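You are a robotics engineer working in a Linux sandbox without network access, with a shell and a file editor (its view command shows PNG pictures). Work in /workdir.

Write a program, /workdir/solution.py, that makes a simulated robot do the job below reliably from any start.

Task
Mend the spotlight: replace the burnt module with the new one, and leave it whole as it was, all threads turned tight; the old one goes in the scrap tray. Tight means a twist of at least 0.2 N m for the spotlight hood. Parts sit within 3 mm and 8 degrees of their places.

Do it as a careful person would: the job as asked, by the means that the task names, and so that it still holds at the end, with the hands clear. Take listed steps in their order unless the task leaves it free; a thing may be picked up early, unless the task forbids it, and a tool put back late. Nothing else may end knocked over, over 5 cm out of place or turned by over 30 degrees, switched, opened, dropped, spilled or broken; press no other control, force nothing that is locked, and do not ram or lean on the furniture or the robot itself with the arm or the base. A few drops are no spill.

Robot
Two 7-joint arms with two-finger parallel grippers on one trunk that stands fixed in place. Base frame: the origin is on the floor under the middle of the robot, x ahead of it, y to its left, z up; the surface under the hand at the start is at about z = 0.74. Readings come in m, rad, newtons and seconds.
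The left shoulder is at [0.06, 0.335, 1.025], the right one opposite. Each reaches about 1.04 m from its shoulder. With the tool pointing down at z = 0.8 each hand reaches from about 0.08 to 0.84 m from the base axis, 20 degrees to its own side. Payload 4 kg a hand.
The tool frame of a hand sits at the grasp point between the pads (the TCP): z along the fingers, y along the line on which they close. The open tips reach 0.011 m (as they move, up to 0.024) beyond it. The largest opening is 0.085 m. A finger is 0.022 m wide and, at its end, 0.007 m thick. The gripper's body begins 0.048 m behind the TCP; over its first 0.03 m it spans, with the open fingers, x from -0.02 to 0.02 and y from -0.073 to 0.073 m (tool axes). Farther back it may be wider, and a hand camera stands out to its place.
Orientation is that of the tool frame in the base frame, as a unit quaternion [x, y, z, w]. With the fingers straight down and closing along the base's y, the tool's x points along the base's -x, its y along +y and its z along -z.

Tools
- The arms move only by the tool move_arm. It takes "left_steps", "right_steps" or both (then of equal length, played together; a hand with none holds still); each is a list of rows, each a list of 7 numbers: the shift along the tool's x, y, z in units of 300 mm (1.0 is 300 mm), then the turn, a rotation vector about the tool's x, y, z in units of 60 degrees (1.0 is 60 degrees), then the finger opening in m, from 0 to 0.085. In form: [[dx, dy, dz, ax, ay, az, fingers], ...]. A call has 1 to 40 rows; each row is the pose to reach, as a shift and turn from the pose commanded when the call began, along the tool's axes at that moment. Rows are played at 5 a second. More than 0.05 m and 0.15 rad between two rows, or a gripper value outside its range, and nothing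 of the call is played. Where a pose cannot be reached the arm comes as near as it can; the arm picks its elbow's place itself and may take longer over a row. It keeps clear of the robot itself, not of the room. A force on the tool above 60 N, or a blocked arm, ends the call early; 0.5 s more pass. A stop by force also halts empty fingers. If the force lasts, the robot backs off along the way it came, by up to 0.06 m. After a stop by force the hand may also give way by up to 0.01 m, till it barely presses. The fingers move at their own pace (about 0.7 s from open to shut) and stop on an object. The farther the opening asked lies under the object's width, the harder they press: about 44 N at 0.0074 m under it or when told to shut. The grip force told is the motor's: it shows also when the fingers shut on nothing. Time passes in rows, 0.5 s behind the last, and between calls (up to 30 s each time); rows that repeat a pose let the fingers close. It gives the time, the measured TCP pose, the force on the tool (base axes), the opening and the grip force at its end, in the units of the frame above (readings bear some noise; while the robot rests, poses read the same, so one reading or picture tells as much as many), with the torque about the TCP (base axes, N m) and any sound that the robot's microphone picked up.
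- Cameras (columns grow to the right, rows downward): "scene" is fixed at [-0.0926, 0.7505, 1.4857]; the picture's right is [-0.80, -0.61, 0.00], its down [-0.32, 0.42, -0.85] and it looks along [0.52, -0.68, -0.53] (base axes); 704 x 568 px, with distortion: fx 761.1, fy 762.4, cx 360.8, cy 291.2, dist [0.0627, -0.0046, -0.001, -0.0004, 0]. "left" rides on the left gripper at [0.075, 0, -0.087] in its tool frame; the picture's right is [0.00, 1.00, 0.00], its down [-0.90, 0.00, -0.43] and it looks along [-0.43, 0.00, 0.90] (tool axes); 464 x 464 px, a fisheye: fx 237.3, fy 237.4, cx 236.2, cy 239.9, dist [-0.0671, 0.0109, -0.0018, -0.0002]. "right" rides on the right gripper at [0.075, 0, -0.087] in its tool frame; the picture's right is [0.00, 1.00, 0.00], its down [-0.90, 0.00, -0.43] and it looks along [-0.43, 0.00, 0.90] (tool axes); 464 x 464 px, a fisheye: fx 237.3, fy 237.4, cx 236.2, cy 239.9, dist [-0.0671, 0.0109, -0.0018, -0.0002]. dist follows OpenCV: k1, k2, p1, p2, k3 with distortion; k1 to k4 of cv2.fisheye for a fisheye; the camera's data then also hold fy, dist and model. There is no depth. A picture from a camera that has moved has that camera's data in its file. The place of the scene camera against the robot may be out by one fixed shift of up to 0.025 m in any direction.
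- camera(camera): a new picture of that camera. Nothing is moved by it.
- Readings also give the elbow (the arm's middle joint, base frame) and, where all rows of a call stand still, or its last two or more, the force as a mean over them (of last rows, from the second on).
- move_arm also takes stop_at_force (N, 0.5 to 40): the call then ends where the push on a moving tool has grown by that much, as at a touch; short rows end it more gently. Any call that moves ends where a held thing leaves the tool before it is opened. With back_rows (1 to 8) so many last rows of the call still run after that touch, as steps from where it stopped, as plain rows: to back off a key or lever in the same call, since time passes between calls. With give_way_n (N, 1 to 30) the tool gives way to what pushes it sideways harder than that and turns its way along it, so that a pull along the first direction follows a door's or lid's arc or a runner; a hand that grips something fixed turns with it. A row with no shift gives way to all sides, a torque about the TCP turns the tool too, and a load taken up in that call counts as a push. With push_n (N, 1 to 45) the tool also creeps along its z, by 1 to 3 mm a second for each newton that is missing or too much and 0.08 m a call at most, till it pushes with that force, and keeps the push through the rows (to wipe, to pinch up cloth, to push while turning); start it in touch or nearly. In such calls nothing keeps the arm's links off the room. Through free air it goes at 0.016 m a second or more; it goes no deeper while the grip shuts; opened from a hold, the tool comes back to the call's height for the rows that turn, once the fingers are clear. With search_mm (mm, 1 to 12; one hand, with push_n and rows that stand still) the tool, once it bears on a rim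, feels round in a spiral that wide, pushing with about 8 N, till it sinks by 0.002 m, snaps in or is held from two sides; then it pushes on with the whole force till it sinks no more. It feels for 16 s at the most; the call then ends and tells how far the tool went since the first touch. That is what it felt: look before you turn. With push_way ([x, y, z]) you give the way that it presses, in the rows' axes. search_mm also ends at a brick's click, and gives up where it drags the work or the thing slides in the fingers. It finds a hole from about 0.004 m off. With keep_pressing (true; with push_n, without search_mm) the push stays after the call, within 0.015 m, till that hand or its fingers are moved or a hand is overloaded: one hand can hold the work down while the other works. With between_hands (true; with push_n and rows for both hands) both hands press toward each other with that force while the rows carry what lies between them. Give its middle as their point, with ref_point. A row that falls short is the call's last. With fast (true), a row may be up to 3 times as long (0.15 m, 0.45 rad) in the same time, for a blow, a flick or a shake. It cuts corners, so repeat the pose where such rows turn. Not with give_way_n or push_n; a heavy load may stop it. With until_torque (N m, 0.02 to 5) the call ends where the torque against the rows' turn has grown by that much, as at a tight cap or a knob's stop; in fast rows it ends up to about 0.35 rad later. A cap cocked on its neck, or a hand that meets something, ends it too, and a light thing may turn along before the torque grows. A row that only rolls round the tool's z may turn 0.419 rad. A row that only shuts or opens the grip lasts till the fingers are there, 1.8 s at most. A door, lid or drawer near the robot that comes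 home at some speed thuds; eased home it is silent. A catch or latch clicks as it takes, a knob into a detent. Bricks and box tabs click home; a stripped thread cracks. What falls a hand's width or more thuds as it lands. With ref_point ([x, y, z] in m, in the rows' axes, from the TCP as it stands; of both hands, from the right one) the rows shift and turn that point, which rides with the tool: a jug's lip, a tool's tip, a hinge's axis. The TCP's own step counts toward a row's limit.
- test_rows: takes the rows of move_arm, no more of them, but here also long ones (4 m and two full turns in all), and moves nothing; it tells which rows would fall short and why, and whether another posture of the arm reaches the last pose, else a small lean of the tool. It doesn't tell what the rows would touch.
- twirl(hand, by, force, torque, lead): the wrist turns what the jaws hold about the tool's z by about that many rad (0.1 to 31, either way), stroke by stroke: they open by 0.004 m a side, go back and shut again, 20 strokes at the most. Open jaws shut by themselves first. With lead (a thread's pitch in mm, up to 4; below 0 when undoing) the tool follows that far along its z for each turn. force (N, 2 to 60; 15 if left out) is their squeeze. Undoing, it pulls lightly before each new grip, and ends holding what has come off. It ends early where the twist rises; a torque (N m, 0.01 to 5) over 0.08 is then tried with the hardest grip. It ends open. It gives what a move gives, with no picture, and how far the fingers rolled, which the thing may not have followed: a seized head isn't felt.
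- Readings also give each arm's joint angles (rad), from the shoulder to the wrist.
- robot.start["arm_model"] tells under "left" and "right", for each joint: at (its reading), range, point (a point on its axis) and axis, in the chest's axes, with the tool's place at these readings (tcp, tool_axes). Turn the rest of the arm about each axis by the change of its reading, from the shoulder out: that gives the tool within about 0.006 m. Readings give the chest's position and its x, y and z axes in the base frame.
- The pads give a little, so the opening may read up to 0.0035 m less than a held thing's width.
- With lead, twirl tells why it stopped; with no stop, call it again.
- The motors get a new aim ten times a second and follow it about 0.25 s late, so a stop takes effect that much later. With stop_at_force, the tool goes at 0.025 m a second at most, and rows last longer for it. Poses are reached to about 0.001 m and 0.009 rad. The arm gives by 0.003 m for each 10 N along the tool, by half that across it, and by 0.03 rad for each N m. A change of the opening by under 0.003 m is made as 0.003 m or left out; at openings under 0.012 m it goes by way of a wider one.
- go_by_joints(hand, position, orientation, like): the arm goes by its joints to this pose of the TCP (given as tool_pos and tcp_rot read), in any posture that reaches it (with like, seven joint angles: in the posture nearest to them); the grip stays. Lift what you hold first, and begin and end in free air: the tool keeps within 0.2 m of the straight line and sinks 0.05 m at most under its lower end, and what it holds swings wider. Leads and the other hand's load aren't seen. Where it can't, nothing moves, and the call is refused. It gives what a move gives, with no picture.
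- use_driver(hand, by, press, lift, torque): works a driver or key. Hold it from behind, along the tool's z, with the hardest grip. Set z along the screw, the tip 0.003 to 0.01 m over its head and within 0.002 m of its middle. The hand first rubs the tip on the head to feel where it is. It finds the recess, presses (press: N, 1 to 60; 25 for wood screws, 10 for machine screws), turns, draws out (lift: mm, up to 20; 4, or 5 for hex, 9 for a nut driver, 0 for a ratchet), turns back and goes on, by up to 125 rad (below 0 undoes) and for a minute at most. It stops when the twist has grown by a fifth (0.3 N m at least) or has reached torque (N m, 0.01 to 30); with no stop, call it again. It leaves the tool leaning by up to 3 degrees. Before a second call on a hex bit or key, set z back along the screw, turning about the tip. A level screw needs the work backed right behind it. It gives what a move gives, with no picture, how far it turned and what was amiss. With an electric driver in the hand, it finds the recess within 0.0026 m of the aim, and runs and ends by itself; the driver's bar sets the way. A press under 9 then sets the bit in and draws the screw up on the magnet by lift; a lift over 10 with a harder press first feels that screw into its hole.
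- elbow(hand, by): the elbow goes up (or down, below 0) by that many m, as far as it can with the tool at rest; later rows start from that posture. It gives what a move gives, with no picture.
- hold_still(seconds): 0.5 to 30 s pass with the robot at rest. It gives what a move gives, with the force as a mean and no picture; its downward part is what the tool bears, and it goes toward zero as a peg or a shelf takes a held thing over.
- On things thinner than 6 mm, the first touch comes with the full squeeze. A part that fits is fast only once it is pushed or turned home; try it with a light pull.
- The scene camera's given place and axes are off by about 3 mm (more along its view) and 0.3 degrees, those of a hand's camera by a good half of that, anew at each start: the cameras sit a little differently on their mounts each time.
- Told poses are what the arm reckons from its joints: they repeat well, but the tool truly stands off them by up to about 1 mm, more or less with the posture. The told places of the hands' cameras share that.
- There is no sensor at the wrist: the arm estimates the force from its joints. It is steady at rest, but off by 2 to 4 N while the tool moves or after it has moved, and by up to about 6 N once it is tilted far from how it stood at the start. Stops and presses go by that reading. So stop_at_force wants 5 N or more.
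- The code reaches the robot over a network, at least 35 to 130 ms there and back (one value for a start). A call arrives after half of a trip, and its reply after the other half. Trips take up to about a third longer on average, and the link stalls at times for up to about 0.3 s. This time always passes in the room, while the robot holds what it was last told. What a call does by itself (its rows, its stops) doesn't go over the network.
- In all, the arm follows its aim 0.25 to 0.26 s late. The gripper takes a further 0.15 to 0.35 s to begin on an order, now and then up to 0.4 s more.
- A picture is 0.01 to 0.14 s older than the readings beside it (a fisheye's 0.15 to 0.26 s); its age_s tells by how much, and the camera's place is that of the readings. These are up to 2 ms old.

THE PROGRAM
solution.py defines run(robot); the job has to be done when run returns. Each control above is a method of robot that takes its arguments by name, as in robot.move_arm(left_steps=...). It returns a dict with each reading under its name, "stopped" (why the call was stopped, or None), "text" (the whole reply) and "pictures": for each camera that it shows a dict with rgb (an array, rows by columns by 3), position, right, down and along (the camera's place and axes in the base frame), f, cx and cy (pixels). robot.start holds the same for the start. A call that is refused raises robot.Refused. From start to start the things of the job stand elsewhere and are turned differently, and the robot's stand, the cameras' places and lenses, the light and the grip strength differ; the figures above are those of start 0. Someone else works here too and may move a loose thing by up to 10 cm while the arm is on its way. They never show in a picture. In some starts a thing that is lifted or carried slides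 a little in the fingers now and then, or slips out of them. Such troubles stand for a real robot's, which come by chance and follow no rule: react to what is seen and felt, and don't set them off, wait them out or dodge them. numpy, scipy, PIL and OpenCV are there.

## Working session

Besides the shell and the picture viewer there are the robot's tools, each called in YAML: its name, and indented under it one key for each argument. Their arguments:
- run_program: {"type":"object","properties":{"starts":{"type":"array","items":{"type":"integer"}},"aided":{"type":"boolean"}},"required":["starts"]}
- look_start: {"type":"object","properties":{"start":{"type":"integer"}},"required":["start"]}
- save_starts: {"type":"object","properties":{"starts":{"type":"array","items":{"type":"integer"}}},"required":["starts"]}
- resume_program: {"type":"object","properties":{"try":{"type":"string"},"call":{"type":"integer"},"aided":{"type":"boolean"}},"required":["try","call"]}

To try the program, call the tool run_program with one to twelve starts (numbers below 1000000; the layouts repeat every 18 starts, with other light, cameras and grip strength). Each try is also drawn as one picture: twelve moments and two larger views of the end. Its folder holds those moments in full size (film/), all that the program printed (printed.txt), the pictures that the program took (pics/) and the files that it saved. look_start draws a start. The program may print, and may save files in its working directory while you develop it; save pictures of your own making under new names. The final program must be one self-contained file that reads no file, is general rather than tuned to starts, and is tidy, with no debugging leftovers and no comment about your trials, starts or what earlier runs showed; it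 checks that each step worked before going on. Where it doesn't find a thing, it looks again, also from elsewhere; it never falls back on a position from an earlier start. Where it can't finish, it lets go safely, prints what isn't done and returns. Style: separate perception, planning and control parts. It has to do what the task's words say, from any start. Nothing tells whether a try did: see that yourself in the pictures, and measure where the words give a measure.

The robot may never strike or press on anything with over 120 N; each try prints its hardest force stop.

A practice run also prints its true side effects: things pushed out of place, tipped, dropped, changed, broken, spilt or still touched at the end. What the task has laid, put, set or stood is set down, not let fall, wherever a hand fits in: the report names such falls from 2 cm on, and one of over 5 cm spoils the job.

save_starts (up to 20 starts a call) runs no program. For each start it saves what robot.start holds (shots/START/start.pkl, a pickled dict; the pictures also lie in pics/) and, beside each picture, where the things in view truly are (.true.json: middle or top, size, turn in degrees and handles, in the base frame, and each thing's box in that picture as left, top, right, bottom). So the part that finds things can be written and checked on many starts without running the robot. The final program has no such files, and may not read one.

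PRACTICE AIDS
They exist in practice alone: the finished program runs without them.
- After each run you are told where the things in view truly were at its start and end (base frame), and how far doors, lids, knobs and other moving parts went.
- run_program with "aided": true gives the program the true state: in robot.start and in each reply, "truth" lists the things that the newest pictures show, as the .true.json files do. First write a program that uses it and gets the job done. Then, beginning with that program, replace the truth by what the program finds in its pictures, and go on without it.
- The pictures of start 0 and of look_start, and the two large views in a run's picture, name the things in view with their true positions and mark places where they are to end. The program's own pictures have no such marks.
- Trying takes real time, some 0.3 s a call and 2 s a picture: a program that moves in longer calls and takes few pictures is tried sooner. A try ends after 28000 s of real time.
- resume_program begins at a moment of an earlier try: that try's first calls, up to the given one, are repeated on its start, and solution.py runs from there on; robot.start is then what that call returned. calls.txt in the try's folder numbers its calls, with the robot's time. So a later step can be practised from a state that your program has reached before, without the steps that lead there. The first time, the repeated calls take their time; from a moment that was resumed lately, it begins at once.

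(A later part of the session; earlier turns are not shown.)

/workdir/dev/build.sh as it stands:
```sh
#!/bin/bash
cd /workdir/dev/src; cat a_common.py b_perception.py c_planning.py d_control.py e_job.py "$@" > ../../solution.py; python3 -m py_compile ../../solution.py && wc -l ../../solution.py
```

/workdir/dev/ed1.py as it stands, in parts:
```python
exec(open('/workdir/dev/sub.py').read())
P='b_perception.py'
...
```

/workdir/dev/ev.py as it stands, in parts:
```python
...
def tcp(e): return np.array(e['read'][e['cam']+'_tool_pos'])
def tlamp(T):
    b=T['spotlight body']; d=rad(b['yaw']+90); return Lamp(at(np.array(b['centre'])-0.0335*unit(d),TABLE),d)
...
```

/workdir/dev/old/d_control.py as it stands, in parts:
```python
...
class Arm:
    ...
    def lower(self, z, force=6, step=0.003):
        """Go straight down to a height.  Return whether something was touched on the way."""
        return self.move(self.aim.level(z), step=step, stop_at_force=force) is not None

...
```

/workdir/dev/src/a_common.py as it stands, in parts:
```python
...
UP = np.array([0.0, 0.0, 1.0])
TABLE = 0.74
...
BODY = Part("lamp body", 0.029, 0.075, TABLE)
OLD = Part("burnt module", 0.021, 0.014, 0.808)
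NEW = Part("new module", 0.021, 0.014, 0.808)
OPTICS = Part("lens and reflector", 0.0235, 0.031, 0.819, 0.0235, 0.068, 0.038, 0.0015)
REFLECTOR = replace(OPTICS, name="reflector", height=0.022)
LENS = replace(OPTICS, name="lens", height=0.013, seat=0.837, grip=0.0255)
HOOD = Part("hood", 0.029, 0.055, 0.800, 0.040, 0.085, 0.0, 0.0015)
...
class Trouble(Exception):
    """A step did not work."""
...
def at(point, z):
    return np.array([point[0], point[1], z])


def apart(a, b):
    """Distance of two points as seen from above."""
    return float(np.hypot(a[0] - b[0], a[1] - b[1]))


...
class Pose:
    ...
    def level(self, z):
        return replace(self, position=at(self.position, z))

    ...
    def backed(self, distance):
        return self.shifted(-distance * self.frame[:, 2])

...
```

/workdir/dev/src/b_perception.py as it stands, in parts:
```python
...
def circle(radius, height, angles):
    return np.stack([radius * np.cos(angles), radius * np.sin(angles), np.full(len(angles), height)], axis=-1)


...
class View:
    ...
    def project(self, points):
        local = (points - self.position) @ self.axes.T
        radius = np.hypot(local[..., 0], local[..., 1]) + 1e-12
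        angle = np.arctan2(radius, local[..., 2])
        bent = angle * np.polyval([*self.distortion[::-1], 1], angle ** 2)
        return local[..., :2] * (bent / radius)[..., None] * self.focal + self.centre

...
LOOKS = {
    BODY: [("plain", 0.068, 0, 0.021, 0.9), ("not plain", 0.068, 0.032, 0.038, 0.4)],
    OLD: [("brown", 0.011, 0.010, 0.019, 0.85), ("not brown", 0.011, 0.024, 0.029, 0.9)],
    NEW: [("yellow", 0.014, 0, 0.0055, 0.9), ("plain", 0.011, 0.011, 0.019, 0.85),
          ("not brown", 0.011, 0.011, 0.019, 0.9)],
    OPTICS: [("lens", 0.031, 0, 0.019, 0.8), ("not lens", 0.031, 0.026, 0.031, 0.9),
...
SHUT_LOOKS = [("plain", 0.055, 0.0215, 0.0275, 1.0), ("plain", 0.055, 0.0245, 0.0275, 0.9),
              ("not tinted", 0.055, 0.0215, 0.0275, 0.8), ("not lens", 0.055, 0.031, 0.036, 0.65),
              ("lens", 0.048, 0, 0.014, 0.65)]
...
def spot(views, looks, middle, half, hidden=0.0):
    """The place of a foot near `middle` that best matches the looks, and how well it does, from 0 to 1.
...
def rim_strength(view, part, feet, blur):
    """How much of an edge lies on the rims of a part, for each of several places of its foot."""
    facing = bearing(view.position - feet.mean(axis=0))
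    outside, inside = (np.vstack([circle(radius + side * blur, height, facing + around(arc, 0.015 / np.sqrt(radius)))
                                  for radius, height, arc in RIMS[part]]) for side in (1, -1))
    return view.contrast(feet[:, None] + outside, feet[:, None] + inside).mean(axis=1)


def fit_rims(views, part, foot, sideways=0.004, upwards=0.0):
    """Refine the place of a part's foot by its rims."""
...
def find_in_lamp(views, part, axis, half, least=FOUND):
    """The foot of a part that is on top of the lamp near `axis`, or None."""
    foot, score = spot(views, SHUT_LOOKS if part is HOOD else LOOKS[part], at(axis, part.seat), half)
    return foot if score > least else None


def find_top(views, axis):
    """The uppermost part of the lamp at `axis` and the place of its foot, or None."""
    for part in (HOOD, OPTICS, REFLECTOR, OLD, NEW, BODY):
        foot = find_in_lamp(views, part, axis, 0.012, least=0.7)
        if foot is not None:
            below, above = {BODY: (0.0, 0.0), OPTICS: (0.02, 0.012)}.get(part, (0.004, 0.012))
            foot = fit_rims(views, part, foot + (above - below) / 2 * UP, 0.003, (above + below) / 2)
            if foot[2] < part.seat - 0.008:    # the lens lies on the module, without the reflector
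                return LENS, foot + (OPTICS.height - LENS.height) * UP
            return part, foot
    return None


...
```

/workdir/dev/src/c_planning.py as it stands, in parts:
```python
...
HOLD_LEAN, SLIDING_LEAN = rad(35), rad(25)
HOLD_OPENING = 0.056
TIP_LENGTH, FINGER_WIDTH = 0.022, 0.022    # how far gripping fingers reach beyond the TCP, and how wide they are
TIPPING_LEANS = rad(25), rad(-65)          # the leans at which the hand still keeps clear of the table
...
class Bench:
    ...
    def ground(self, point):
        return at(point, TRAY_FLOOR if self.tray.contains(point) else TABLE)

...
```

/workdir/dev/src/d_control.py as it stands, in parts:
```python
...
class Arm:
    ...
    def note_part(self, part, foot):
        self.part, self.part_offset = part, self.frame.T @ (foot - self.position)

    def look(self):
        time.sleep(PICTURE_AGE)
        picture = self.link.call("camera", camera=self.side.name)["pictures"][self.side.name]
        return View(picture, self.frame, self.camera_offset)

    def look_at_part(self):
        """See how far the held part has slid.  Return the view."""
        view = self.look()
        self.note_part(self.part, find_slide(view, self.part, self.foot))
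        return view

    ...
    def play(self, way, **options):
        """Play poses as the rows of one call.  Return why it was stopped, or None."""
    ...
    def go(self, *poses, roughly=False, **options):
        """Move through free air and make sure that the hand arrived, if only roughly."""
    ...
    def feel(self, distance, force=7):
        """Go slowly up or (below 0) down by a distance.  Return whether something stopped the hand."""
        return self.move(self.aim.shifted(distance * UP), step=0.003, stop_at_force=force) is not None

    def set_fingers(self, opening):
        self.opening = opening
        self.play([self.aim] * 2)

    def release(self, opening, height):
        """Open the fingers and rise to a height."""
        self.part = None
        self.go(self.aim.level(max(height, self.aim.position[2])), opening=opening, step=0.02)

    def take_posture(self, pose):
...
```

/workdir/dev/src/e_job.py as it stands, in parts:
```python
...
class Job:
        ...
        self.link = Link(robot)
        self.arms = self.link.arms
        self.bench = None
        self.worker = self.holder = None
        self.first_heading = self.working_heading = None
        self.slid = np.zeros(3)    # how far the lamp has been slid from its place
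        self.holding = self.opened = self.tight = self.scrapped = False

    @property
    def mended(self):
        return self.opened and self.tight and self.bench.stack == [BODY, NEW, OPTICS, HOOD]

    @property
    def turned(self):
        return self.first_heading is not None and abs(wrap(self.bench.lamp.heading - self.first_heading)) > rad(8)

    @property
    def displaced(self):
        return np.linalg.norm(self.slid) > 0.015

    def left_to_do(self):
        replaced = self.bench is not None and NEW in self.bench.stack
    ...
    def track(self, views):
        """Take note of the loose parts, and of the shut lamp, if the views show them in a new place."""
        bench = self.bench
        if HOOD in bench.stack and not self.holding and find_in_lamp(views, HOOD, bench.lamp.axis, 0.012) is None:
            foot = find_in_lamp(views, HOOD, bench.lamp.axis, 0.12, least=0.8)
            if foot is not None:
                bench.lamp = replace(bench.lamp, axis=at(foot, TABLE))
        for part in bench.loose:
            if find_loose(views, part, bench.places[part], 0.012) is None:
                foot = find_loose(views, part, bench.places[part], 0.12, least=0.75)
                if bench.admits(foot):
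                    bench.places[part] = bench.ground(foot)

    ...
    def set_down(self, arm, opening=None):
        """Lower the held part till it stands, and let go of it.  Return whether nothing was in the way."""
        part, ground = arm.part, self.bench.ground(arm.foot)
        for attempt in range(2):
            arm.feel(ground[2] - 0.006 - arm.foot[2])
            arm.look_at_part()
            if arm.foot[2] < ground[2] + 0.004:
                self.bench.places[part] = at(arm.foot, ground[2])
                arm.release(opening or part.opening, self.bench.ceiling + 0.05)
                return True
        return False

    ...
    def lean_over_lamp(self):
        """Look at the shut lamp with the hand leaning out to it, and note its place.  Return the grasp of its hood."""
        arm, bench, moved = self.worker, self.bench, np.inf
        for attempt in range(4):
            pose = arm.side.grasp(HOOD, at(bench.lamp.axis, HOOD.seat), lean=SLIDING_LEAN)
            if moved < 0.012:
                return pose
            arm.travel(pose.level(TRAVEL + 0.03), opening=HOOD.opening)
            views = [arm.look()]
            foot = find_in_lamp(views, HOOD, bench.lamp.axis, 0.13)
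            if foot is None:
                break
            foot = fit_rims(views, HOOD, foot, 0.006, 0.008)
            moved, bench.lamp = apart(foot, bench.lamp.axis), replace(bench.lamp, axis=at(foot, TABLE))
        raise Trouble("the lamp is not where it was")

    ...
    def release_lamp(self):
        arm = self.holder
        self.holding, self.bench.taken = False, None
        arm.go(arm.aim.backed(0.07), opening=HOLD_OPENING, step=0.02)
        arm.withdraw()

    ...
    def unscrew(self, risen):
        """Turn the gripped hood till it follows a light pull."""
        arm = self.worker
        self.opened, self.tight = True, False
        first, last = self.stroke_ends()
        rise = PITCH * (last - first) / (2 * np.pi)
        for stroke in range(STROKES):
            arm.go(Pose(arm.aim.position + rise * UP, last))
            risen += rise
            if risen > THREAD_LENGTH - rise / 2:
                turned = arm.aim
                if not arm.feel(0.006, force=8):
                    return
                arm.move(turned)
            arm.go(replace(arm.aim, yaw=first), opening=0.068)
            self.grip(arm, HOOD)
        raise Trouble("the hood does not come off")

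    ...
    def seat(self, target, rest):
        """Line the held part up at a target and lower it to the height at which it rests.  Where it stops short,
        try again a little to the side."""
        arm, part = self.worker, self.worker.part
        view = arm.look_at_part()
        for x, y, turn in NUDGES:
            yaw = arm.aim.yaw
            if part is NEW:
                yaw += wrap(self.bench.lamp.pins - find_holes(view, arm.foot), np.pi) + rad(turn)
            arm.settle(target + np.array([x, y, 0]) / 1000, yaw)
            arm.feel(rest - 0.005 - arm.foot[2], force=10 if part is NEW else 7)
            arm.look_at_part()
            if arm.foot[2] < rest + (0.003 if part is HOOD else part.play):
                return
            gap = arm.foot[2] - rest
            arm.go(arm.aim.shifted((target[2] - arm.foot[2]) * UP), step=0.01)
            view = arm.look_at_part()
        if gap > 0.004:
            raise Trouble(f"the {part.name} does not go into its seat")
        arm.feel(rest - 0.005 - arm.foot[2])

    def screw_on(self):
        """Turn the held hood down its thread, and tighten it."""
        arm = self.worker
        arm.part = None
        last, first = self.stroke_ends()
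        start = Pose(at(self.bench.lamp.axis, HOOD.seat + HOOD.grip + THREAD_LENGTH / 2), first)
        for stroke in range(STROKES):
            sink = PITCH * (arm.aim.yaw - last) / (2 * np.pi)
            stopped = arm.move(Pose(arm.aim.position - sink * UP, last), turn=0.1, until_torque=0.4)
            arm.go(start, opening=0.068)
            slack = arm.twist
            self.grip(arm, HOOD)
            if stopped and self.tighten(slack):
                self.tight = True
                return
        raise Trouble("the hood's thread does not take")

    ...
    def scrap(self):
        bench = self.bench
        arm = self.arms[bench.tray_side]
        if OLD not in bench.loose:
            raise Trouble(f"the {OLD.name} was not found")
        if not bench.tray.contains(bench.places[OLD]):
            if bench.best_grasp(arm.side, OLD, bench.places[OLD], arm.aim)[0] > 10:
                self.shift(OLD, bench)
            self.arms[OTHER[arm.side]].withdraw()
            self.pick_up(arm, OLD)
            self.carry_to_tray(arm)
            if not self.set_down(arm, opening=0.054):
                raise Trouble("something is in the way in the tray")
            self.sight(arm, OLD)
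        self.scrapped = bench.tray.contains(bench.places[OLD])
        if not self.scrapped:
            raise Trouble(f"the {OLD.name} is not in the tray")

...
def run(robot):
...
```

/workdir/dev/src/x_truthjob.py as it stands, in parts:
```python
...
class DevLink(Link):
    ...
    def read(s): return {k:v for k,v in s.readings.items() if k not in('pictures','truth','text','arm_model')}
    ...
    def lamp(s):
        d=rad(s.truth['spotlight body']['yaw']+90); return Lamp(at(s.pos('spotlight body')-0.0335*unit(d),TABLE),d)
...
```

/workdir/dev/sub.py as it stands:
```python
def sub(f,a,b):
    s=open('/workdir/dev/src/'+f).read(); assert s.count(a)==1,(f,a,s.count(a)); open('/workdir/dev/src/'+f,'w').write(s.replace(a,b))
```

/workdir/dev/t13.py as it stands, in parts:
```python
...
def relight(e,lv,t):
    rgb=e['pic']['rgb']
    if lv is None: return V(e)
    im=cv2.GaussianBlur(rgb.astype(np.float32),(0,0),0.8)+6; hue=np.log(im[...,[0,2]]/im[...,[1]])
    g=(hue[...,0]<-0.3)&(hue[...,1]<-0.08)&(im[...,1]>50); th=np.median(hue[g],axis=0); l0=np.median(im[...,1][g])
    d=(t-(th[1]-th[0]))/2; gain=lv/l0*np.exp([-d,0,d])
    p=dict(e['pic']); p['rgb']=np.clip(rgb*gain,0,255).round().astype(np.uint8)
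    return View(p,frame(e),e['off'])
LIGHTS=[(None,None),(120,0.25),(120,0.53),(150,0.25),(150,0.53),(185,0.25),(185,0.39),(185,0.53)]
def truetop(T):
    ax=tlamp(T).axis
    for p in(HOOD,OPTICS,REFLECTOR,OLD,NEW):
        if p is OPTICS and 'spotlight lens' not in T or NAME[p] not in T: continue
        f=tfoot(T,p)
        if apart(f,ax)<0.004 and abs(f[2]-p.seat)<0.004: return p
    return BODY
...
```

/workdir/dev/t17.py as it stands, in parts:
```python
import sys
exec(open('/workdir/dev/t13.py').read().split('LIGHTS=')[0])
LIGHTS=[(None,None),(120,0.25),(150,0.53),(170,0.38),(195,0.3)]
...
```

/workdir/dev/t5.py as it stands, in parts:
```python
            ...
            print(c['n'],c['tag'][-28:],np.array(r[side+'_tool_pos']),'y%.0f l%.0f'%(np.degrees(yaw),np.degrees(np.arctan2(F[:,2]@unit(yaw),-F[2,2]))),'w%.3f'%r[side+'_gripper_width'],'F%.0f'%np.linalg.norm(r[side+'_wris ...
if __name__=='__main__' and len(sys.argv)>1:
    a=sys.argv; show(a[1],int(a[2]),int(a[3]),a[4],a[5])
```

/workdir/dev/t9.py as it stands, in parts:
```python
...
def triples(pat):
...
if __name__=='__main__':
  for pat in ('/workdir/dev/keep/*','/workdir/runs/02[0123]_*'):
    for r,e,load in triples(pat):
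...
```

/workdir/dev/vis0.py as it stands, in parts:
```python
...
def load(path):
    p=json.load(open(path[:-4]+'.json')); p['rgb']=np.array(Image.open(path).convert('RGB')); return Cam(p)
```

```bash
cd /workdir && cat dev/ev.py; python3 - <<'E'
import pickle,numpy as np
C=pickle.load(open('runs/028_start92/calls.pkl','rb'))
for c in C:
    if 243<=c['n']<=252:
        r=c['read']; b=c['truth'].get('spotlight body',{})
        print(c['n'],c['tag'][-40:],r['time'],r['left_tool_pos'],r['left_gripper_width'],r['left_wrist_force'],b.get('centre'),b.get('yaw'),c['stopped'])
E
sed -n 245,250p runs/028_start92/calls.txt | cut -c1-400; cat runs/028_start92/printed.txt | tail -8; grep -n "#2[45]" runs/028_start92/dev.txt | cut -c1-220 | head -30
```

```text
import pickle,glob,time,sys,collections,json,os
for f in 'a_common b_perception c_planning d_control e_job'.split(): exec(open(f'/workdir/dev/src/{f}.py').read())
np.set_printoptions(suppress=True,precision=3,linewidth=200)
from PIL import Image
def logs(pat='012_*'):
    for r in sorted(glob.glob('/workdir/runs/'+pat)):
        try: L=pickle.load(open(r+'/log.pkl','rb'))
        except FileNotFoundError: continue
        F=sorted((x[:-4] for x in glob.glob(r+'/pics/*.png') if not os.path.basename(x).startswith('000') and 'scene' not in x),key=lambda x:int(os.path.basename(x).split('_')[0]))
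        for i,e in enumerate(L):
            if 'pic' not in e:
                f=F[i]; assert f.endswith(e['cam']); e['file']=f; e['pic']=json.load(open(f+'.json')); e['pic']['rgb']=np.array(Image.open(f+'.png').convert('RGB'))
        yield r.split('/')[-1],L
def frame(e): return Rotation.from_quat(e['read'][e['cam']+'_tcp_rot']).as_matrix()
def tcp(e): return np.array(e['read'][e['cam']+'_tool_pos'])
def tlamp(T):
    b=T['spotlight body']; d=rad(b['yaw']+90); return Lamp(at(np.array(b['centre'])-0.0335*unit(d),TABLE),d)
Z=np.zeros(3)
def V(e,off=None): return View(e['pic'],frame(e),e.get('off',Z) if off is None else off)
def calib(L):
    es=[e for e in L if e['tag']=='calib']
    return (es[0]['cam'],*calibrate([V(e) for e in es],tlamp(es[0]['known']).axis+[0.002,-0.001,0]))
NAME={HOOD:'spotlight hood',OPTICS:'reflector',REFLECTOR:'reflector',LENS:'spotlight lens',OLD:'burnt module',NEW:'module'}
def tfoot(T,part):
    if part is OPTICS: t=T['spotlight lens']; return at(t['centre'],t['foot_top_z'][1]-0.031)
    t=T[NAME[part]]; return at(t['centre'],t['foot_top_z'][0])
243 mend/inspect/circle/travel/go/move/play 576.2 [0.6495, 0.078, 0.7663] 0.0359 [2.2, -1.0, 0.5] [0.662, 0.017, 0.778] -33.0 None
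244 mend/inspect/circle 576.2 [0.6495, 0.078, 0.7663] 0.0359 [2.2, -1.0, 0.5] [0.662, 0.017, 0.778] -33.0 None
245 mend/inspect/circle/travel/go/move/play 579.8 [0.6495, 0.078, 0.7663] 0.0359 [0.0, -0.2, 1.3] [0.662, 0.017, 0.778] -33.0 None
246 mend/inspect/circle 579.8 [0.6495, 0.078, 0.7663] 0.0359 [0.0, -0.2, 1.3] [0.662, 0.017, 0.778] -33.0 None
247 release_lamp/go/move/play 582.5 [0.6163, 0.1, 0.8246] 0.0564 [2.4, -0.5, 0.3] [0.636, 0.047, 0.777] -33.0 None
248 elease_lamp/withdraw/travel/go/move/play 587.5 [0.3522, 0.4609, 0.9814] 0.0853 [-0.3, -2.9, 0.0] [0.636, 0.047, 0.777] -33.0 None
249 release_lamp/withdraw/take_posture 588.4 [0.3497, 0.4602, 0.9798] 0.0853 [-0.2, -1.3, 0.1] [0.636, 0.047, 0.777] -33.0 None
250 scrap/withdraw/travel/go/move/play 592.1 [0.3498, 0.4601, 0.9798] 0.0853 [2.1, -2.6, 1.1] [0.636, 0.047, 0.777] -33.0 None
251 scrap/withdraw/take_posture 595.1 [0.3498, 0.4602, 0.9798] 0.0853 [1.3, -1.4, 0.9] [0.636, 0.047, 0.777] -33.0 None
252 scrap/pick_up/travel/go/move/play 599.4 [0.4711, 0.0359, 0.8847] 0.0624 [1.1, -3.3, 0.7] [0.636, 0.047, 0.777] -33.0 None
245 579.8 s move_arm
246 580.2 s camera
247 582.5 s move_arm
248 587.5 s move_arm
249 588.4 s go_by_joints
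250 592.1 s move_arm
MIX 2 Lamp(axis=array([ 0.6513, -0.041 ,  0.74  ]), heading=0.7635815477475192) -> Lamp(axis=array([0.7238, 0.0338, 0.74  ]), heading=np.float64(0.9933060082303333))
MIXED [0.7238 0.0329 0.74  ] -33.0
The spotlight is mended, and the burnt module is in the scrap tray.
END [0.6948 0.0639 0.74  ] -33.0
58: 580 #246   -> inspect hood True dz -0.2 err [ 0.3 -0.3 -0.2] off axis [0. 0.] axis [ 0.6433 -0.0113] hd 56.5 57.0
59: 580 #246  release_lamp
60: 588 #249  scrap
61: 595 #251    pick_up left burnt module
62: 599 #253        TRACK lamp [ 0.6433 -0.0113  0.74  ] [ 0.6673 -0.0493  0.74  ] err [ 49.5 -68.2   0. ]
63: 599 #253       -> sight burnt module moved 1.5 [0.4713 0.0343 0.74  ] err [ 0.3 -1.7  0. ]
64: 611 #257       -> sight burnt module moved 0.4 [0.4717 0.0345 0.74  ] err [ 0.7 -1.5  0. ]
65: 614 #259    carry left [0.844 0.247 0.768] y-6 l16
```

```bash
cd /workdir && python3 - <<'E'
import pickle,numpy as np,glob
for f in sorted(glob.glob('runs/0*/calls.pkl')):
    C=pickle.load(open(f,'rb'))
    for i,c in enumerate(C):
        if 'release_lamp' in c['tag'] and 'release_lamp' not in C[i-1]['tag']:
            prev=[x['truth']['spotlight body'] for x in C[:i] if 'spotlight body' in x['truth']]
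            nxt=[x['truth']['spotlight body'] for x in C[i:] if 'spotlight body' in x['truth']]
            if prev and nxt:
                print(f.split('/')[1],c['n'],np.round(1000*(np.array(nxt[0]['centre'])-prev[-1]['centre'])),nxt[0]['yaw']-prev[-1]['yaw'],end=' | ')
E
```

```text
Traceback (most recent call last):
  File "<stdin>", line 5, in <module>
KeyError: 'tag'
```

```bash
cd /workdir && python3 - <<'E'
import pickle,numpy as np,glob
for f in sorted(glob.glob('runs/0*/calls.pkl')):
    C=pickle.load(open(f,'rb'))
    for i,c in enumerate(C):
        if 'release_lamp' in c.get('tag','') and 'release_lamp' not in C[i-1].get('tag',''):
            prev=[x['truth']['spotlight body'] for x in C[:i] if 'spotlight body' in x['truth']]
            nxt=[x['truth']['spotlight body'] for x in C[i:] if 'spotlight body' in x['truth']]
            if prev and nxt:
                d=np.round(1000*(np.array(nxt[0]['centre'])-prev[-1]['centre']))
                print(f.split('/')[1],c['n'],d if d.any() else 0,round(c['read']['time']-C[i-1]['read']['time'],1),end=' | ')
E
ls runs/028_start92
```

```text
013_start0 199 [ 0.  0. -1.] 2.3 | 013_start11 226 [ 0.  0. -1.] 2.3 | 013_start6 224 [ 0.  0. -1.] 2.3 | 014_start1 229 [ 0.  0. -1.] 2.5 | 014_start10 176 [ 0.  0. -1.] 1.8 | 014_start10 277 [ 0.  0. -1.] 2.4 | 014_start13 230 0 2.2 | 014_start14 100 0 2.4 | 014_start14 197 [ 0.  0. -1.] 2.5 | 014_start14 254 [ 0.  0. -1.] 2.2 | 014_start14 312 0 2.2 | 014_start14 369 [ 0.  0. -1.] 2.3 | 014_start14 426 [ 0.  0. -1.] 2.1 | 014_start14 483 [ 0.  0. -1.] 2.4 | 014_start14 541 [ 0.  0. -1.] 2.1 | 014_start17 219 0 2.3 | 014_start2 235 [ 0.  0. -1.] 2.4 | 014_start3 251 [ 0.  0. -1.] 2.3 | 014_start4 209 [ 0.  0. -1.] 2.5 | 014_start5 209 [-1.  1. -1.] 2.5 | 014_start7 226 [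 0.  0. -1.] 2.4 | 014_start8 217 [ 0.  0. -1.] 2.3 | 014_start9 245 [ 0.  0. -1.] 2.6 | 018_start14 123 [ 0.  0. -1.] 2.1 | 018_start14 234 [ 0.  0. -1.] 2.1 | 018_start3 139 [ 0.  0. -1.] 2.4 | 018_start5 133 [ 0.  0. -1.] 2.2 | 018_start5 222 [ 0.  0. -1.] 2.2 | 018_start5 467 0 2.4 | 018_start8 96 [ 0.  0. -1.] 2.3 | 019_start1 155 [ 0.  0. -1.] 2.2 | 019_start1 351 [ 0.  0. -1.] 2.2 | 019_start1 450 [ 0.  0. -1.] 2.1 | 019_start1 549 [ 0.  0. -1.] 2.4 | 019_start1 648 [ 0.  0. -1.] 2.4 | 019_start1 747 [ 0.  0. -1.] 2.2 | 019_start1 846 [ 0.  0. -1.] 2.3 | 019_start1 945 [ 0.  0. -1.] 2.2 | 019_start1 1044 [ 0.  0. -1.] 2.6 | 019_start1 1143 0 2.2 | 019_start1 1242 [ 0.  0. -1.] 2.1 | 019_start1 1341 0 2.2 | 019_start1 1440 0 2.2 | 019_start14 125 [ 0.  0. -1.] 2.1 | 019_start14 240 [ 0. -1. -1.] 2.4 | 019_start14 584 [ 0.  0. -1.] 2.3 | 019_start3 148 [ 0.  0. -1.] 2.2 | 019_start8 96 0 2.1 | 019_start8 241 [-1. -1. -1.] 2.9 | 019_start8 386 [ 0.  1. -1.] 2.2 | 019_start8 485 [ 0.  0. -1.] 2.3 | 019_start8 584 [ 0.  0. -1.] 2.2 | 019_start8 683 [ 0.  0. -1.] 2.3 | 019_start8 782 [ 0.  0. -1.] 2.1 | 019_start8 881 [ 0.  0. -1.] 2.2 | 019_start8 980 [ 0. -1. -1.] 2.2 | 019_start8 1079 [ 0. -1. -1.] 2.2 | 019_start8 1178 [ 0.  0. -1.] 2.1 | 019_start8 1277 [ 0.  0. -1.] 2.2 | 019_start8 1376 [ 0.  0. -1.] 2.1 | 020_start1 151 0 2.2 | 020_start1 390 [0. 1. 0.] 2.4 | 020_start10 134 [ 0.  0. -1.] 2.2 | 020_start3 142 [ 0.  0. -1.] 2.2 | 020_start3 281 [ 0.  0. -1.] 2.1 | 020_start3 419 [ 0.  0. -1.] 2.4 | 020_start7 107 [ 0.  0. -1.] 2.2 | 020_start7 222 [ 0.  0. -1.] 2.2 | 020_start8 74 [-4. -3. -1.] 1.7 | 020_start8 141 [ 0.  0. -1.] 2.2 | 020_start8 249 [ 0.  0. -1.] 2.2 | 021_start18 203 [ 0.  0. -1.] 2.4 | 021_start20 214 0 2.6 | 021_start22 227 [ 0.  0. -1.] 2.3 |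 021_start24 240 [-2.  2. -1.] 2.4 | 021_start27 213 [ 0.  0. -1.] 2.4 | 021_start29 245 [ 0.  0. -1.] 2.5 | 021_start30 228 [ 0.  0. -1.] 2.3 | 021_start33 72 [ 0.  0. -1.] 1.8 | 021_start33 285 [ 0.  0. -1.] 2.4 | 021_start34 219 [ 0.  0. -1.] 2.3 | 021_start35 217 [-1.  0. -1.] 2.5 | 023_start13 335 [ 0.  0. -1.] 2.5 | 023_start19 140 [ 0.  0. -1.] 2.2 | 023_start19 240 [ 0.  0. -1.] 2.4 | 023_start19 445 [ 0.  0. -1.] 2.3 | 023_start21 119 [ 0.  0. -1.] 2.2 | 023_start21 292 [ 0.  0. -1.] 2.4 | 023_start21 397 [ 0.  0. -1.] 2.2 | 023_start21 587 [-1.  1. -1.] 2.4 | 023_start23 176 [ 0.  0. -1.] 2.2 | 023_start23 436 [ 0.  0. -1.] 2.4 | 023_start25 110 [ 0.  0. -1.] 2.4 | 023_start25 210 [ 0.  0. -1.] 2.4 | 023_start28 315 [ 0.  0. -1.] 2.4 | 023_start32 100 [ 0.  0. -1.] 2.3 | 023_start8 101 [ 0.  0. -1.] 2.3 | 023_start8 265 [ 0.  0. -1.] 2.3 | 023_start8 485 [ 0.  0. -1.] 2.4 | 027_start40 176 [ 0.  0. -1.] 1.8 | 027_start40 386 [ 0.  0. -1.] 2.4 | 027_start47 290 [ 0.  0. -1.] 2.4 | 027_start50 291 [-2.  1. -1.] 2.3 | 027_start64 304 [ 0.  0. -1.] 2.4 | 027_start70 258 [-4.  3. -1.] 2.4 | 028_start42 295 [-1.  0.  0.] 2.6 | 028_start47 223 [ 0.  0. -1.] 2.2 | 028_start51 252 [-1.  0. -1.] 2.7 | 028_start63 273 [ 0.  0. -1.] 2.5 | 028_start92 247 [-26.  30.  -1.] 2.7 | calls.pkl
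calls.txt
dev.txt
film
film.png
log.pkl
mix.txt
pics
printed.txt
solution.py
```

```bash
cd /workdir && python3 - <<'E'
import re,glob,numpy as np
A=[];B=[]
for f in sorted(glob.glob('runs/0[12]*/dev.txt')):
    if int(f.split('/')[1][:3])<14: continue
    for l in open(f):
        m=re.search(r'look_at_part lens and reflector foot \[\s*(\S+)\s+(\S+)\s+([\d.]+)',l)
        if m:
            z=float(m.group(3))
            if z<0.75: A.append((round(1000*(z-0.74),1),f.split('/')[1]))
            elif 0.81<z<0.823: B.append((round(1000*(z-0.819),1),f.split('/')[1]))
A.sort();B.sort()
print(len(A),A[:8],A[-3:]);print(len(B),B[:8],B[-3:])
E
grep -n "lens and reflector\|TROUBLE\|inspect" dev/keep/028_start47/dev.txt | cut -c1-200 | sed -n 1,32p
```

```text
47 [(-1.7, '023_start13'), (-1.3, '014_start10'), (-1.3, '014_start3'), (-1.3, '018_start3'), (-1.3, '021_start29'), (-1.3, '023_start28'), (-1.2, '020_start7'), (-1.1, '014_start7')] [(0.7, '019_start14'), (0.9, '027_start50'), (1.0, '014_start4')]
40 [(-4.3, '028_start47'), (-0.8, '014_start13'), (-0.7, '023_start23'), (-0.6, '021_start27'), (-0.5, '014_start17'), (-0.5, '014_start3'), (-0.5, '018_start5'), (-0.5, '021_start30')] [(0.2, '019_start14'), (0.3, '027_start40'), (0.3, '028_start92')]
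15: 159 #71      -> inspect hood True dz 0.0 err [ 0.  -0.4  0. ] off axis [0. 0.] axis [0.68   0.0706] hd 7.8 8.0
17: 185 #82        -> inspect hood True dz 0.2 err [0.3 0.2 0.2] off axis [0. 0.] axis [0.6803 0.0712] hd -55.2 -55.0
19: 207 #93    -> inspect hood True dz 0.2 err [-0.1 -0.2  0.2] off axis [0. 0.] axis [0.6809 0.0708] hd -55.2 -56.0
25: 320 #135   -> inspect lens and reflector True dz 0.2 err [ 0.6 -0.5  0.2] off axis [-0.3 -0.3] axis [0.6809 0.0708] hd -55.2 -55.0
26: 320 #135  take_out lens and reflector
29: 347 #145       -> look_at_part lens and reflector foot [0.7115 0.1693 0.7391] err [-0.5 -0.7 -0.9] in hand [-0.1  0.  24.3] tilt 0
30: 360 #152   -> inspect burnt module True dz 0.6 err [-0.5 -0.7  0.6] off axis [-0.4 -0.5] axis [0.6809 0.0708] hd -55.0 -56.0
35: 394 #168   -> inspect lamp body True dz 0.0 err [0.6 0.8 0. ] off axis [0. 0.] axis [0.6804 0.0702] hd -55.5 -55.0
45: 435 #194   -> inspect new module True dz 1.0 err [-0.1 -0.2  1. ] off axis [ 0.5 -0.4] axis [0.6804 0.0702] hd -55.5 -56.0
46: 435 #194  put_in lens and reflector
47: 435 #194    pick_up left lens and reflector
48: 443 #197       -> sight lens and reflector moved 0.4 [0.7115 0.1697 0.74  ] err [-0.5 -0.3  0. ]
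49: 445 #199       -> sight lens and reflector moved 0.6 [0.7117 0.1691 0.74  ] err [-0.3 -0.9  0. ]
50: 451 #202       -> sight lens and reflector moved 0.9 [0.7122 0.1699 0.74  ] err [ 0.2 -0.1  0. ]
53: 459 #207       -> look_at_part lens and reflector foot [0.6811 0.0706 0.8275] err [ 0.1  0.6 -1.5] in hand [ 1.3  0.2 37.7] tilt 0
54: 465 #213       -> look_at_part lens and reflector foot [0.6809 0.0698 0.8147] err [-0.1  0.8 -0.3] in hand [ 1.3  0.2 36.9] tilt 0
55: 476 #220   -> inspect lamp body True dz 0.0 err [-4.4  3.6  0. ] off axis [0. 0.] axis [0.6754 0.073 ] hd -53.8 -55.0
58: 500 #231   -> inspect lamp body True dz 0.0 err [-4.4  2.9  0. ] off axis [0. 0.] axis [0.6754 0.0723] hd -53.2 -55.0
76: 704 #329    TROUBLE in find_loose_parts not found: new module, lens
78: 716 #335   -> inspect lamp body True dz 0.0 err [-4.1  3.4  0. ] off axis [0. 0.] axis [0.6757 0.0728] hd -53.8 -55.0
94: 892 #421    TROUBLE in find_loose_parts not found: new module, lens
96: 903 #427   -> inspect lamp body True dz 0.0 err [-4.1  3.4  0. ] off axis [0. 0.] axis [0.6757 0.0728] hd -53.8 -55.0
113:1088 #518    TROUBLE in find_loose_parts not found: new module, lens
115:1099 #524   -> inspect lamp body True dz 0.0 err [-4.   3.7  0. ] off axis [0. 0.] axis [0.6758 0.0731] hd -54.0 -55.0
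131:1278 #610    TROUBLE in find_loose_parts not found: new module, lens
133:1289 #616   -> inspect lamp body True dz 0.0 err [-4.3  3.2  0. ] off axis [0. 0.] axis [0.6755 0.0726] hd -53.5 -55.0
149:1467 #702    TROUBLE in find_loose_parts not found: new module, lens
151:1477 #708   -> inspect lamp body True dz 0.0 err [-4.1  3.5  0. ] off axis [0. 0.] axis [0.6757 0.0729] hd -54.0 -55.0
167:1636 #794    TROUBLE in find_loose_parts not found: new module, lens
169:1646 #800   -> inspect lamp body True dz 0.0 err [-4.2  3.3  0. ] off axis [0. 0.] axis [0.6756 0.0727] hd -53.8 -55.0
186:1814 #891    TROUBLE in find_loose_parts not found: new module, lens
188:1825 #897   -> inspect lamp body True dz 0.0 err [-4.   3.7  0. ] off axis [0. 0.] axis [0.6758 0.0731] hd -54.0 -55.0
```

```bash
cd /workdir && cat dev/t13.py | head -60; ls -d runs/*/pics
```

```text
import sys
SRC=sys.argv[1]
exec(open('/workdir/dev/t9.py').read().split("if __name__")[0].replace("open('/workdir/dev/ev.py').read()","open('/workdir/dev/ev.py').read().replace('dev/src/',SRC)"))
cv2.setNumThreads(1)
def relight(e,lv,t):
    rgb=e['pic']['rgb']
    if lv is None: return V(e)
    im=cv2.GaussianBlur(rgb.astype(np.float32),(0,0),0.8)+6; hue=np.log(im[...,[0,2]]/im[...,[1]])
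    g=(hue[...,0]<-0.3)&(hue[...,1]<-0.08)&(im[...,1]>50); th=np.median(hue[g],axis=0); l0=np.median(im[...,1][g])
    d=(t-(th[1]-th[0]))/2; gain=lv/l0*np.exp([-d,0,d])
    p=dict(e['pic']); p['rgb']=np.clip(rgb*gain,0,255).round().astype(np.uint8)
    return View(p,frame(e),e['off'])
LIGHTS=[(None,None),(120,0.25),(120,0.53),(150,0.25),(150,0.53),(185,0.25),(185,0.39),(185,0.53)]
def truetop(T):
    ax=tlamp(T).axis
    for p in(HOOD,OPTICS,REFLECTOR,OLD,NEW):
        if p is OPTICS and 'spotlight lens' not in T or NAME[p] not in T: continue
        f=tfoot(T,p)
        if apart(f,ax)<0.004 and abs(f[2]-p.seat)<0.004: return p
    return BODY
ORDER=(HOOD,OPTICS,REFLECTOR,OLD,NEW,BODY)
def work(run):
    out=[];seen=set()
    for r,e,load in triples(run):
        T=e['known']
        if 'spotlight body' not in T: continue
        p=truetop(T); ax=tlamp(T).axis
        if p in seen or apart(ax,tcp(e))>0.01: continue
        seen.add(p); es=load()
        for L in LIGHTS:
            vs=[relight(x,*L) for x in es]
            sc={q:spot(vs,SHUT_LOOKS if q is HOOD else LOOKS[q],at(ax,q.seat),0.012)[1] for q in ORDER[:ORDER.index(p)+1]}
            one=min(spot([v],SHUT_LOOKS if p is HOOD else LOOKS[p],at(ax,p.seat),0.004)[1] for v in vs)
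            out.append((r,p.name,L,sc[p],max([v for q,v in sc.items() if q is not p] or [0]),one))
    return out
from multiprocessing import Pool
runs=sorted(glob.glob('/workdir/runs/021_*'))+['/workdir/runs/023_start%d'%s for s in(8,13,19,23,25,28,32)]+['/workdir/runs/020_start10']
R=sum(Pool(os.cpu_count()).map(work,runs),[])
for p in ORDER:
    if not any(x[1]==p.name for x in R): continue
    print('%-12s'%p.name[:12],' | '.join('%.2f %.2f %.2f'%(min(x[3] for x in R if x[1]==p.name and x[2]==L),min(x[5] for x in R if x[1]==p.name and x[2]==L),max(x[4] for x in R if x[1]==p.name and x[2]==L)) for L in LIGHTS))
pickle.dump(R,open('/workdir/dev/t13.pkl','wb'))
runs/028_start42/pics
runs/028_start47/pics
runs/028_start51/pics
runs/028_start63/pics
runs/028_start92/pics
```

```bash
cd /workdir && for s in 42 51 63 92; do mkdir -p dev/keep/028_start$s; cp -r runs/028_start$s/{pics,log.pkl,calls.pkl,dev.txt} dev/keep/028_start$s/; done; du -sh dev/keep; cat > dev/t21.py <<'E'
import sys
SRC='dev/src/'
exec(open('/workdir/dev/t13.py').read().split("ORDER=")[0].replace("SRC=sys.argv[1]",""))
def work(run):
    out=[];seen=collections.Counter()
    for r,e,load in triples(run):
        T=e['known']
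        if 'spotlight body' not in T: continue
        p=truetop(T); ax=tlamp(T).axis; name=p.name
        l=T.get('spotlight lens')
        if l and apart(l['centre'],ax)<0.008 and 0.82<l['centre'][2]<0.838 and p is not HOOD: name='SUNK'
        if seen[name]>=2 or apart(ax,tcp(e))>0.012 or name not in('SUNK','lamp body'): continue
        seen[name]+=1; es=load(); row=[]
        for L in LIGHTS:
            vs=[relight(x,*L) for x in es]
            row.append('%.2f/%.2f/%.2f'%(spot(vs,LOOKS[OPTICS],at(ax,OPTICS.seat),0.012)[1],spot(vs,LOOKS[LENS],at(ax,NEW.top),0.012)[1],spot(vs,LOOKS[BODY],at(ax,BODY.seat),0.012)[1]))
        out.append('%s %d %s %s'%(r,e['n'],name[:4],' '.join(row)))
    return out
from multiprocessing import Pool
for o in Pool(2).map(work,sorted(glob.glob('/workdir/dev/keep/*'))): print('\n'.join(o))
E
python3 dev/t21.py
```

```text
550M	dev/keep

018_start14 211 lamp 0.01/0.03/0.98 0.00/0.00/0.98 0.06/0.13/0.98 0.00/0.00/0.98 0.04/0.10/0.98 0.33/0.56/0.98 0.33/0.57/0.98 0.33/0.57/0.98
018_start14 242 lamp 0.01/0.02/0.98 0.00/0.00/0.98 0.05/0.12/0.98 0.00/0.00/0.98 0.04/0.10/0.98 0.31/0.54/0.98 0.31/0.54/0.98 0.31/0.55/0.98




019_start3 127 lamp 0.06/0.15/0.98 0.01/0.02/0.98 0.13/0.27/0.98 0.00/0.01/0.98 0.11/0.23/0.98 0.28/0.53/0.98 0.28/0.56/0.98 0.29/0.61/0.98
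019_start3 156 lamp 0.10/0.22/0.97 0.02/0.03/0.97 0.18/0.33/0.97 0.01/0.02/0.97 0.15/0.25/0.97 0.27/0.53/0.97 0.28/0.57/0.97 0.28/0.62/0.97


028_start42 162 lamp 0.02/0.04/0.98 0.01/0.01/0.98 0.07/0.20/0.98 0.01/0.01/0.98 0.04/0.13/0.98 0.36/0.55/0.98 0.36/0.55/0.98 0.36/0.56/0.98
028_start47 168 lamp 0.06/0.11/0.98 0.01/0.03/0.98 0.14/0.37/0.98 0.01/0.02/0.98 0.12/0.29/0.98 0.30/0.54/0.98 0.30/0.56/0.98 0.30/0.61/0.98
028_start47 220 SUNK 0.61/0.98/0.96 0.60/0.96/0.96 0.63/0.99/0.96 0.60/0.96/0.96 0.59/0.95/0.96 0.61/0.97/0.96 0.61/0.98/0.96 0.61/0.97/0.96
028_start47 231 SUNK 0.63/0.99/0.97 0.62/0.99/0.97 0.62/0.99/0.97 0.62/0.99/0.97 0.62/0.99/0.97 0.62/0.97/0.97 0.62/0.97/0.97 0.62/0.96/0.97
028_start51 148 lamp 0.05/0.11/0.98 0.00/0.01/0.98 0.06/0.16/0.98 0.00/0.00/0.98 0.04/0.12/0.98 0.33/0.55/0.98 0.33/0.55/0.98 0.33/0.57/0.98
028_start63 163 lamp 0.10/0.22/0.98 0.03/0.06/0.98 0.14/0.33/0.98 0.03/0.05/0.98 0.11/0.26/0.98 0.33/0.54/0.98 0.33/0.54/0.98 0.33/0.56/0.98
028_start92 142 lamp 0.20/0.41/0.98 0.03/0.08/0.98 0.20/0.50/0.98 0.02/0.05/0.98 0.17/0.37/0.98 0.27/0.52/0.98 0.27/0.56/0.98 0.28/0.60/0.98
```

```bash
cd /workdir && cat > dev/t22.py <<'E'
import sys
SRC='dev/src/'
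exec(open('/workdir/dev/t13.py').read().split("ORDER=")[0].replace("SRC=sys.argv[1]",""))
def entries(r):
    L=pickle.load(open(r+'/log.pkl','rb'))
    F=sorted((x[:-4] for x in glob.glob(r+'/pics/*.png') if not os.path.basename(x).startswith('000') and 'scene' not in x),key=lambda x:int(os.path.basename(x).split('_')[0]))
    if len(F)<len(L): return
    for e,f in zip(L,F):
        def load(e=e,f=f):
            e=dict(e); e['pic']=json.load(open(f+'.json')); e['pic']['rgb']=np.array(Image.open(f+'.png').convert('RGB')); return e
        yield e,load
def work(run):
    out=[]
    for e,load in entries(run):
        T=e['known']
        if 'spotlight body' not in T or truetop(T) is not HOOD or not ('sight' in e['tag'] or 'park' in e['tag'] or 'carry_to' in e['tag']) or 'look_at_part' in e['tag']: continue
        ax=tlamp(T).axis; x=load()
        for L in (LIGHTS[0],LIGHTS[2],LIGHTS[6]):
            v=relight(x,*L)
            f0,s0=spot([v],SHUT_LOOKS,at(ax,HOOD.seat),0.012)
            f,s=spot([v],SHUT_LOOKS,at(ax,HOOD.seat),0.12)
            if s>0.6:
                g=fit_rims([v],HOOD,f,0.005); rs=rim_strength(v,HOOD,g[None],0.001)[0]
                out.append((run.split('/')[-1],e['n'],L[0],round(s0,2),round(s,2),round(apart(f,ax),3),round(float(rs),2)))
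    return out
from multiprocessing import Pool
if __name__=='__main__':
  R=sum(Pool(2).map(work,sorted(glob.glob('/workdir/dev/keep/*'))),[])
  good=[r for r in R if r[5]<0.015]; bad=[r for r in R if r[5]>=0.015]
  print(len(good),np.percentile([r[6] for r in good],[0,5,25,50]),np.percentile([r[4] for r in good],[0,5,25,50])); print(*bad,sep='\n')
E
python3 dev/t22.py 2>&1 | tail -30
```

```text
multiprocessing.pool.RemoteTraceback: 
"""
Traceback (most recent call last):
  File "/workdir/dev/t22.py", line 14, in work
    for e,load in entries(run):
                  ~~~~~~~^^^^^
  File "/workdir/dev/t22.py", line 5, in entries
    L=pickle.load(open(r+'/log.pkl','rb'))
                  ~~~~^^^^^^^^^^^^^^^^^^^
FileNotFoundError: [Errno 2] No such file or directory: '/workdir/dev/keep/018_start3/log.pkl'
"""

The above exception was the direct cause of the following exception:

Traceback (most recent call last):
  File "/workdir/dev/t22.py", line 28, in <module>
    R=sum(Pool(2).map(work,sorted(glob.glob('/workdir/dev/keep/*'))),[])
          ~~~~~~~~~~~^^^^^^^^^^^^^^^^^^^^^^^^^^^^^^^^^^^^^^^^^^^^^^^
FileNotFoundError: [Errno 2] No such file or directory: '/workdir/dev/keep/018_start3/log.pkl'
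```

```bash
cd /workdir && sed -i "s|    L=pickle.load(open(r+'/log.pkl','rb'))|    if not os.path.exists(r+'/log.pkl'): return\n    L=pickle.load(open(r+'/log.pkl','rb'))|" dev/t22.py && python3 dev/t22.py 2>&1 | tail -30
```

```text
9 [0.4   0.428 0.51  0.52 ] [0.97  0.974 0.99  0.99 ]
('028_start63', 277, 185, 0.11, 0.79, 0.087, 0.17)
('028_start92', 253, None, 0.0, 0.97, 0.084, 0.12)
('028_start92', 253, 185, 0.0, 0.97, 0.082, 0.18)
```

```bash
cd /workdir && cp -r dev/src dev/old/src028 && python3 - <<'E'
exec(open('dev/sub.py').read())
sub('b_perception.py','''    """The foot of a part that is on top of the lamp near `axis`, or None."""
    foot, score = spot(views, SHUT_LOOKS if part is HOOD else LOOKS[part], at(axis, part.seat), half)
    return foot if score > least else None
''','''    """The foot of a part that is on top of the lamp near `axis`, or None.  The lens alone lies on the module."""
    seat = at(axis, NEW.top if part is LENS else part.seat)
    foot, score = spot(views, SHUT_LOOKS if part is HOOD else LOOKS[part], seat, half)
    return foot if score > least else None


def find_moved_lamp(views, axis):
    """The axis of the shut lamp, which may have been moved from `axis`, or None."""
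    foot = find_in_lamp(views, HOOD, axis, 0.13)
    if foot is None:
        return None
    foot = fit_rims(views, HOOD, foot, 0.006, 0.008)
    return at(foot, TABLE) if max(rim_strength(view, HOOD, foot[None], 0.001) for view in views) > 0.3 else None
''')
sub('b_perception.py','''    for part in (HOOD, OPTICS, REFLECTOR, OLD, NEW, BODY):
        foot = find_in_lamp(views, part, axis, 0.012, least=0.7)
        if foot is not None:
            below, above = {BODY: (0.0, 0.0), OPTICS: (0.02, 0.012)}.get(part, (0.004, 0.012))
            foot = fit_rims(views, part, foot + (above - below) / 2 * UP, 0.003, (above + below) / 2)
            if foot[2] < part.seat - 0.008:    # the lens lies on the module, without the reflector
''','''    for part in (HOOD, OPTICS, REFLECTOR, OLD, NEW, LENS, BODY):
        foot = find_in_lamp(views, part, axis, 0.012, least=0.8 if part is LENS else 0.7)
        if foot is not None:
            below, above = {BODY: (0.0, 0.0), OPTICS: (0.02, 0.012), LENS: (0.004, 0.006)}.get(part, (0.004, 0.012))
            foot = fit_rims(views, part, foot + (above - below) / 2 * UP, 0.003, (above + below) / 2)
            if part is OPTICS and foot[2] < part.seat - 0.008:    # there is no reflector under the lens
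''')
sub('a_common.py','''
    @property
    def depth(self):
        """How far it reaches below its middle."""
        return self.part.radius * np.sin(self.tilt) + self.part.height / 2 * abs(self.axis[2])
''','')
sub('e_job.py','''            foot = find_in_lamp(views, HOOD, bench.lamp.axis, 0.12, least=0.8)
            if foot is not None:
                bench.lamp = replace(bench.lamp, axis=at(foot, TABLE))
''','''            axis = find_moved_lamp(views, bench.lamp.axis)
            if axis is not None:
                bench.lamp = replace(bench.lamp, axis=axis)
''')
sub('e_job.py','''            views = [arm.look()]
            foot = find_in_lamp(views, HOOD, bench.lamp.axis, 0.13)
            if foot is None:
                break
            foot = fit_rims(views, HOOD, foot, 0.006, 0.008)
            moved, bench.lamp = apart(foot, bench.lamp.axis), replace(bench.lamp, axis=at(foot, TABLE))
''','''            axis = find_moved_lamp([arm.look()], bench.lamp.axis)
            if axis is None:
                break
            moved, bench.lamp = apart(axis, bench.lamp.axis), replace(bench.lamp, axis=axis)
''')
# control
sub('d_control.py','''    def set_fingers(self, opening):
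        self.opening = opening
        self.play([self.aim] * 2)

    def release(self, opening, height):
        """Open the fingers and rise to a height."""
        self.part = None
        self.go(self.aim.level(max(height, self.aim.position[2])), opening=opening, step=0.02)
''','''    def lower(self, rest, force=7):
        """Lower the held part till it meets something, at the most a little under the height at which it rests."""
        self.feel(rest - 0.0055 - self.foot[2], force)
        self.look_at_part()
        if self.part is OPTICS and self.foot[2] < rest - 0.003:
            self.note_part(LENS, self.foot + (LENS.seat - OPTICS.seat) * UP)
            raise Trouble("the reflector is no longer under the lens")

    def set_fingers(self, opening):
        self.opening = opening
        self.play([self.aim] * 2)

    def open_fingers(self, opening):
        """Let go, and stand still till the fingers are clear."""
        self.part, clear = None, min(opening - 0.002, self.width + 0.007)
        for attempt in range(3):
            self.set_fingers(opening)
            if self.width > clear:
                return
        raise Trouble(f"the {self.side.name} fingers did not open")

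    def release(self, opening, height):
        """Open the fingers and rise to a height."""
        self.open_fingers(opening)
        self.go(self.aim.level(max(height, self.aim.position[2])), step=0.02)
''')
sub('e_job.py','''            arm.feel(ground[2] - 0.006 - arm.foot[2])
            arm.look_at_part()
''','''            arm.lower(ground[2])
''')
sub('e_job.py','''            arm.feel(rest - 0.005 - arm.foot[2], force=10 if part is NEW else 7)
            arm.look_at_part()
''','''            arm.lower(rest, force=10 if part is NEW else 7)
''')
sub('e_job.py','''        arm.feel(rest - 0.005 - arm.foot[2])

''','''        arm.lower(rest)

''')
sub('e_job.py','''        self.holding, self.bench.taken = False, None
        arm.go(arm.aim.backed(0.07), opening=HOLD_OPENING, step=0.02)
''','''        arm.open_fingers(HOLD_OPENING)
        self.holding, self.bench.taken = False, None
        arm.go(arm.aim.backed(0.07), step=0.02)
''')
sub('e_job.py','''            arm.go(replace(arm.aim, yaw=first), opening=0.068)
''','''            arm.open_fingers(REGRIP_OPENING)
            arm.go(replace(arm.aim, yaw=first))
''')
sub('e_job.py','''            arm.go(start, opening=0.068)
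''','''            arm.open_fingers(REGRIP_OPENING)
            arm.go(start)
''')
sub('c_planning.py','''HOLD_OPENING = 0.056
''','''HOLD_OPENING, REGRIP_OPENING = 0.056, 0.068    # round the driver box, and round the hood between two strokes
''')
E
grep -n "\.depth" dev/src/[a-e]*.py dev/src/x_drop.py | head; sed -i "s/g=fit_rims(\[v\],HOOD,f,0.005)/g=fit_rims([v],HOOD,f,0.006,0.008)/; s/if s>0.6:/if s>0.55:/; s/or 'carry_to' in e\['tag'\])/or 'carry_to' in e['tag'] or 'lean_over' in e['tag'] or 'hold_lamp' in e['tag'])/" dev/t22.py; python3 dev/t22.py | tail; awk 'length>120{print FILENAME": "FNR": "length}' dev/src/[a-e]*.py
```

```text
('028_start51', 43, 185, 0.96, 0.97, 0.125, 0.19)
('028_start51', 283, 185, 0.97, 0.96, 0.111, 0.19)
('028_start63', 32, 185, 0.97, 0.97, 0.085, 0.17)
('028_start63', 59, 185, 0.97, 0.97, 0.078, 0.17)
('028_start63', 277, 185, 0.11, 0.79, 0.087, 0.21)
('028_start63', 299, 185, 0.96, 0.97, 0.075, 0.17)
('028_start92', 33, 185, 0.96, 0.97, 0.076, 0.19)
('028_start92', 43, 185, 0.96, 0.97, 0.079, 0.19)
('028_start92', 253, None, 0.0, 0.97, 0.084, 0.17)
('028_start92', 253, 185, 0.0, 0.97, 0.082, 0.19)
dev/src/b_perception.py: 295: 121
dev/src/e_job.py: 8: 126
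```

```bash
cd /workdir && cat > dev/t23.py <<'E'
exec(open('/workdir/dev/t22.py').read().split("def work")[0])
ims=[]
for run,n,L in (('028_start92',253,LIGHTS[0]),('028_start92',33,LIGHTS[6]),('028_start51',43,LIGHTS[6])):
    for e,load in entries('/workdir/dev/keep/'+run):
        if e['n']==n:
            x=load(); v=relight(x,*L); ax=tlamp(e['known']).axis
            f,s=spot([v],SHUT_LOOKS,at(ax,HOOD.seat),0.12)
            im=x['pic']['rgb'].copy()
            for p in v.project(f+circle(0.029,0.055,np.arange(0,6.3,0.1))): cv2.circle(im,tuple(int(q) for q in p),1,(255,0,255),-1)
            ims.append(im)
Image.fromarray(np.hstack(ims)).save('/workdir/dev/v23.png')
E
python3 dev/t23.py
```

```text
(no output)
```

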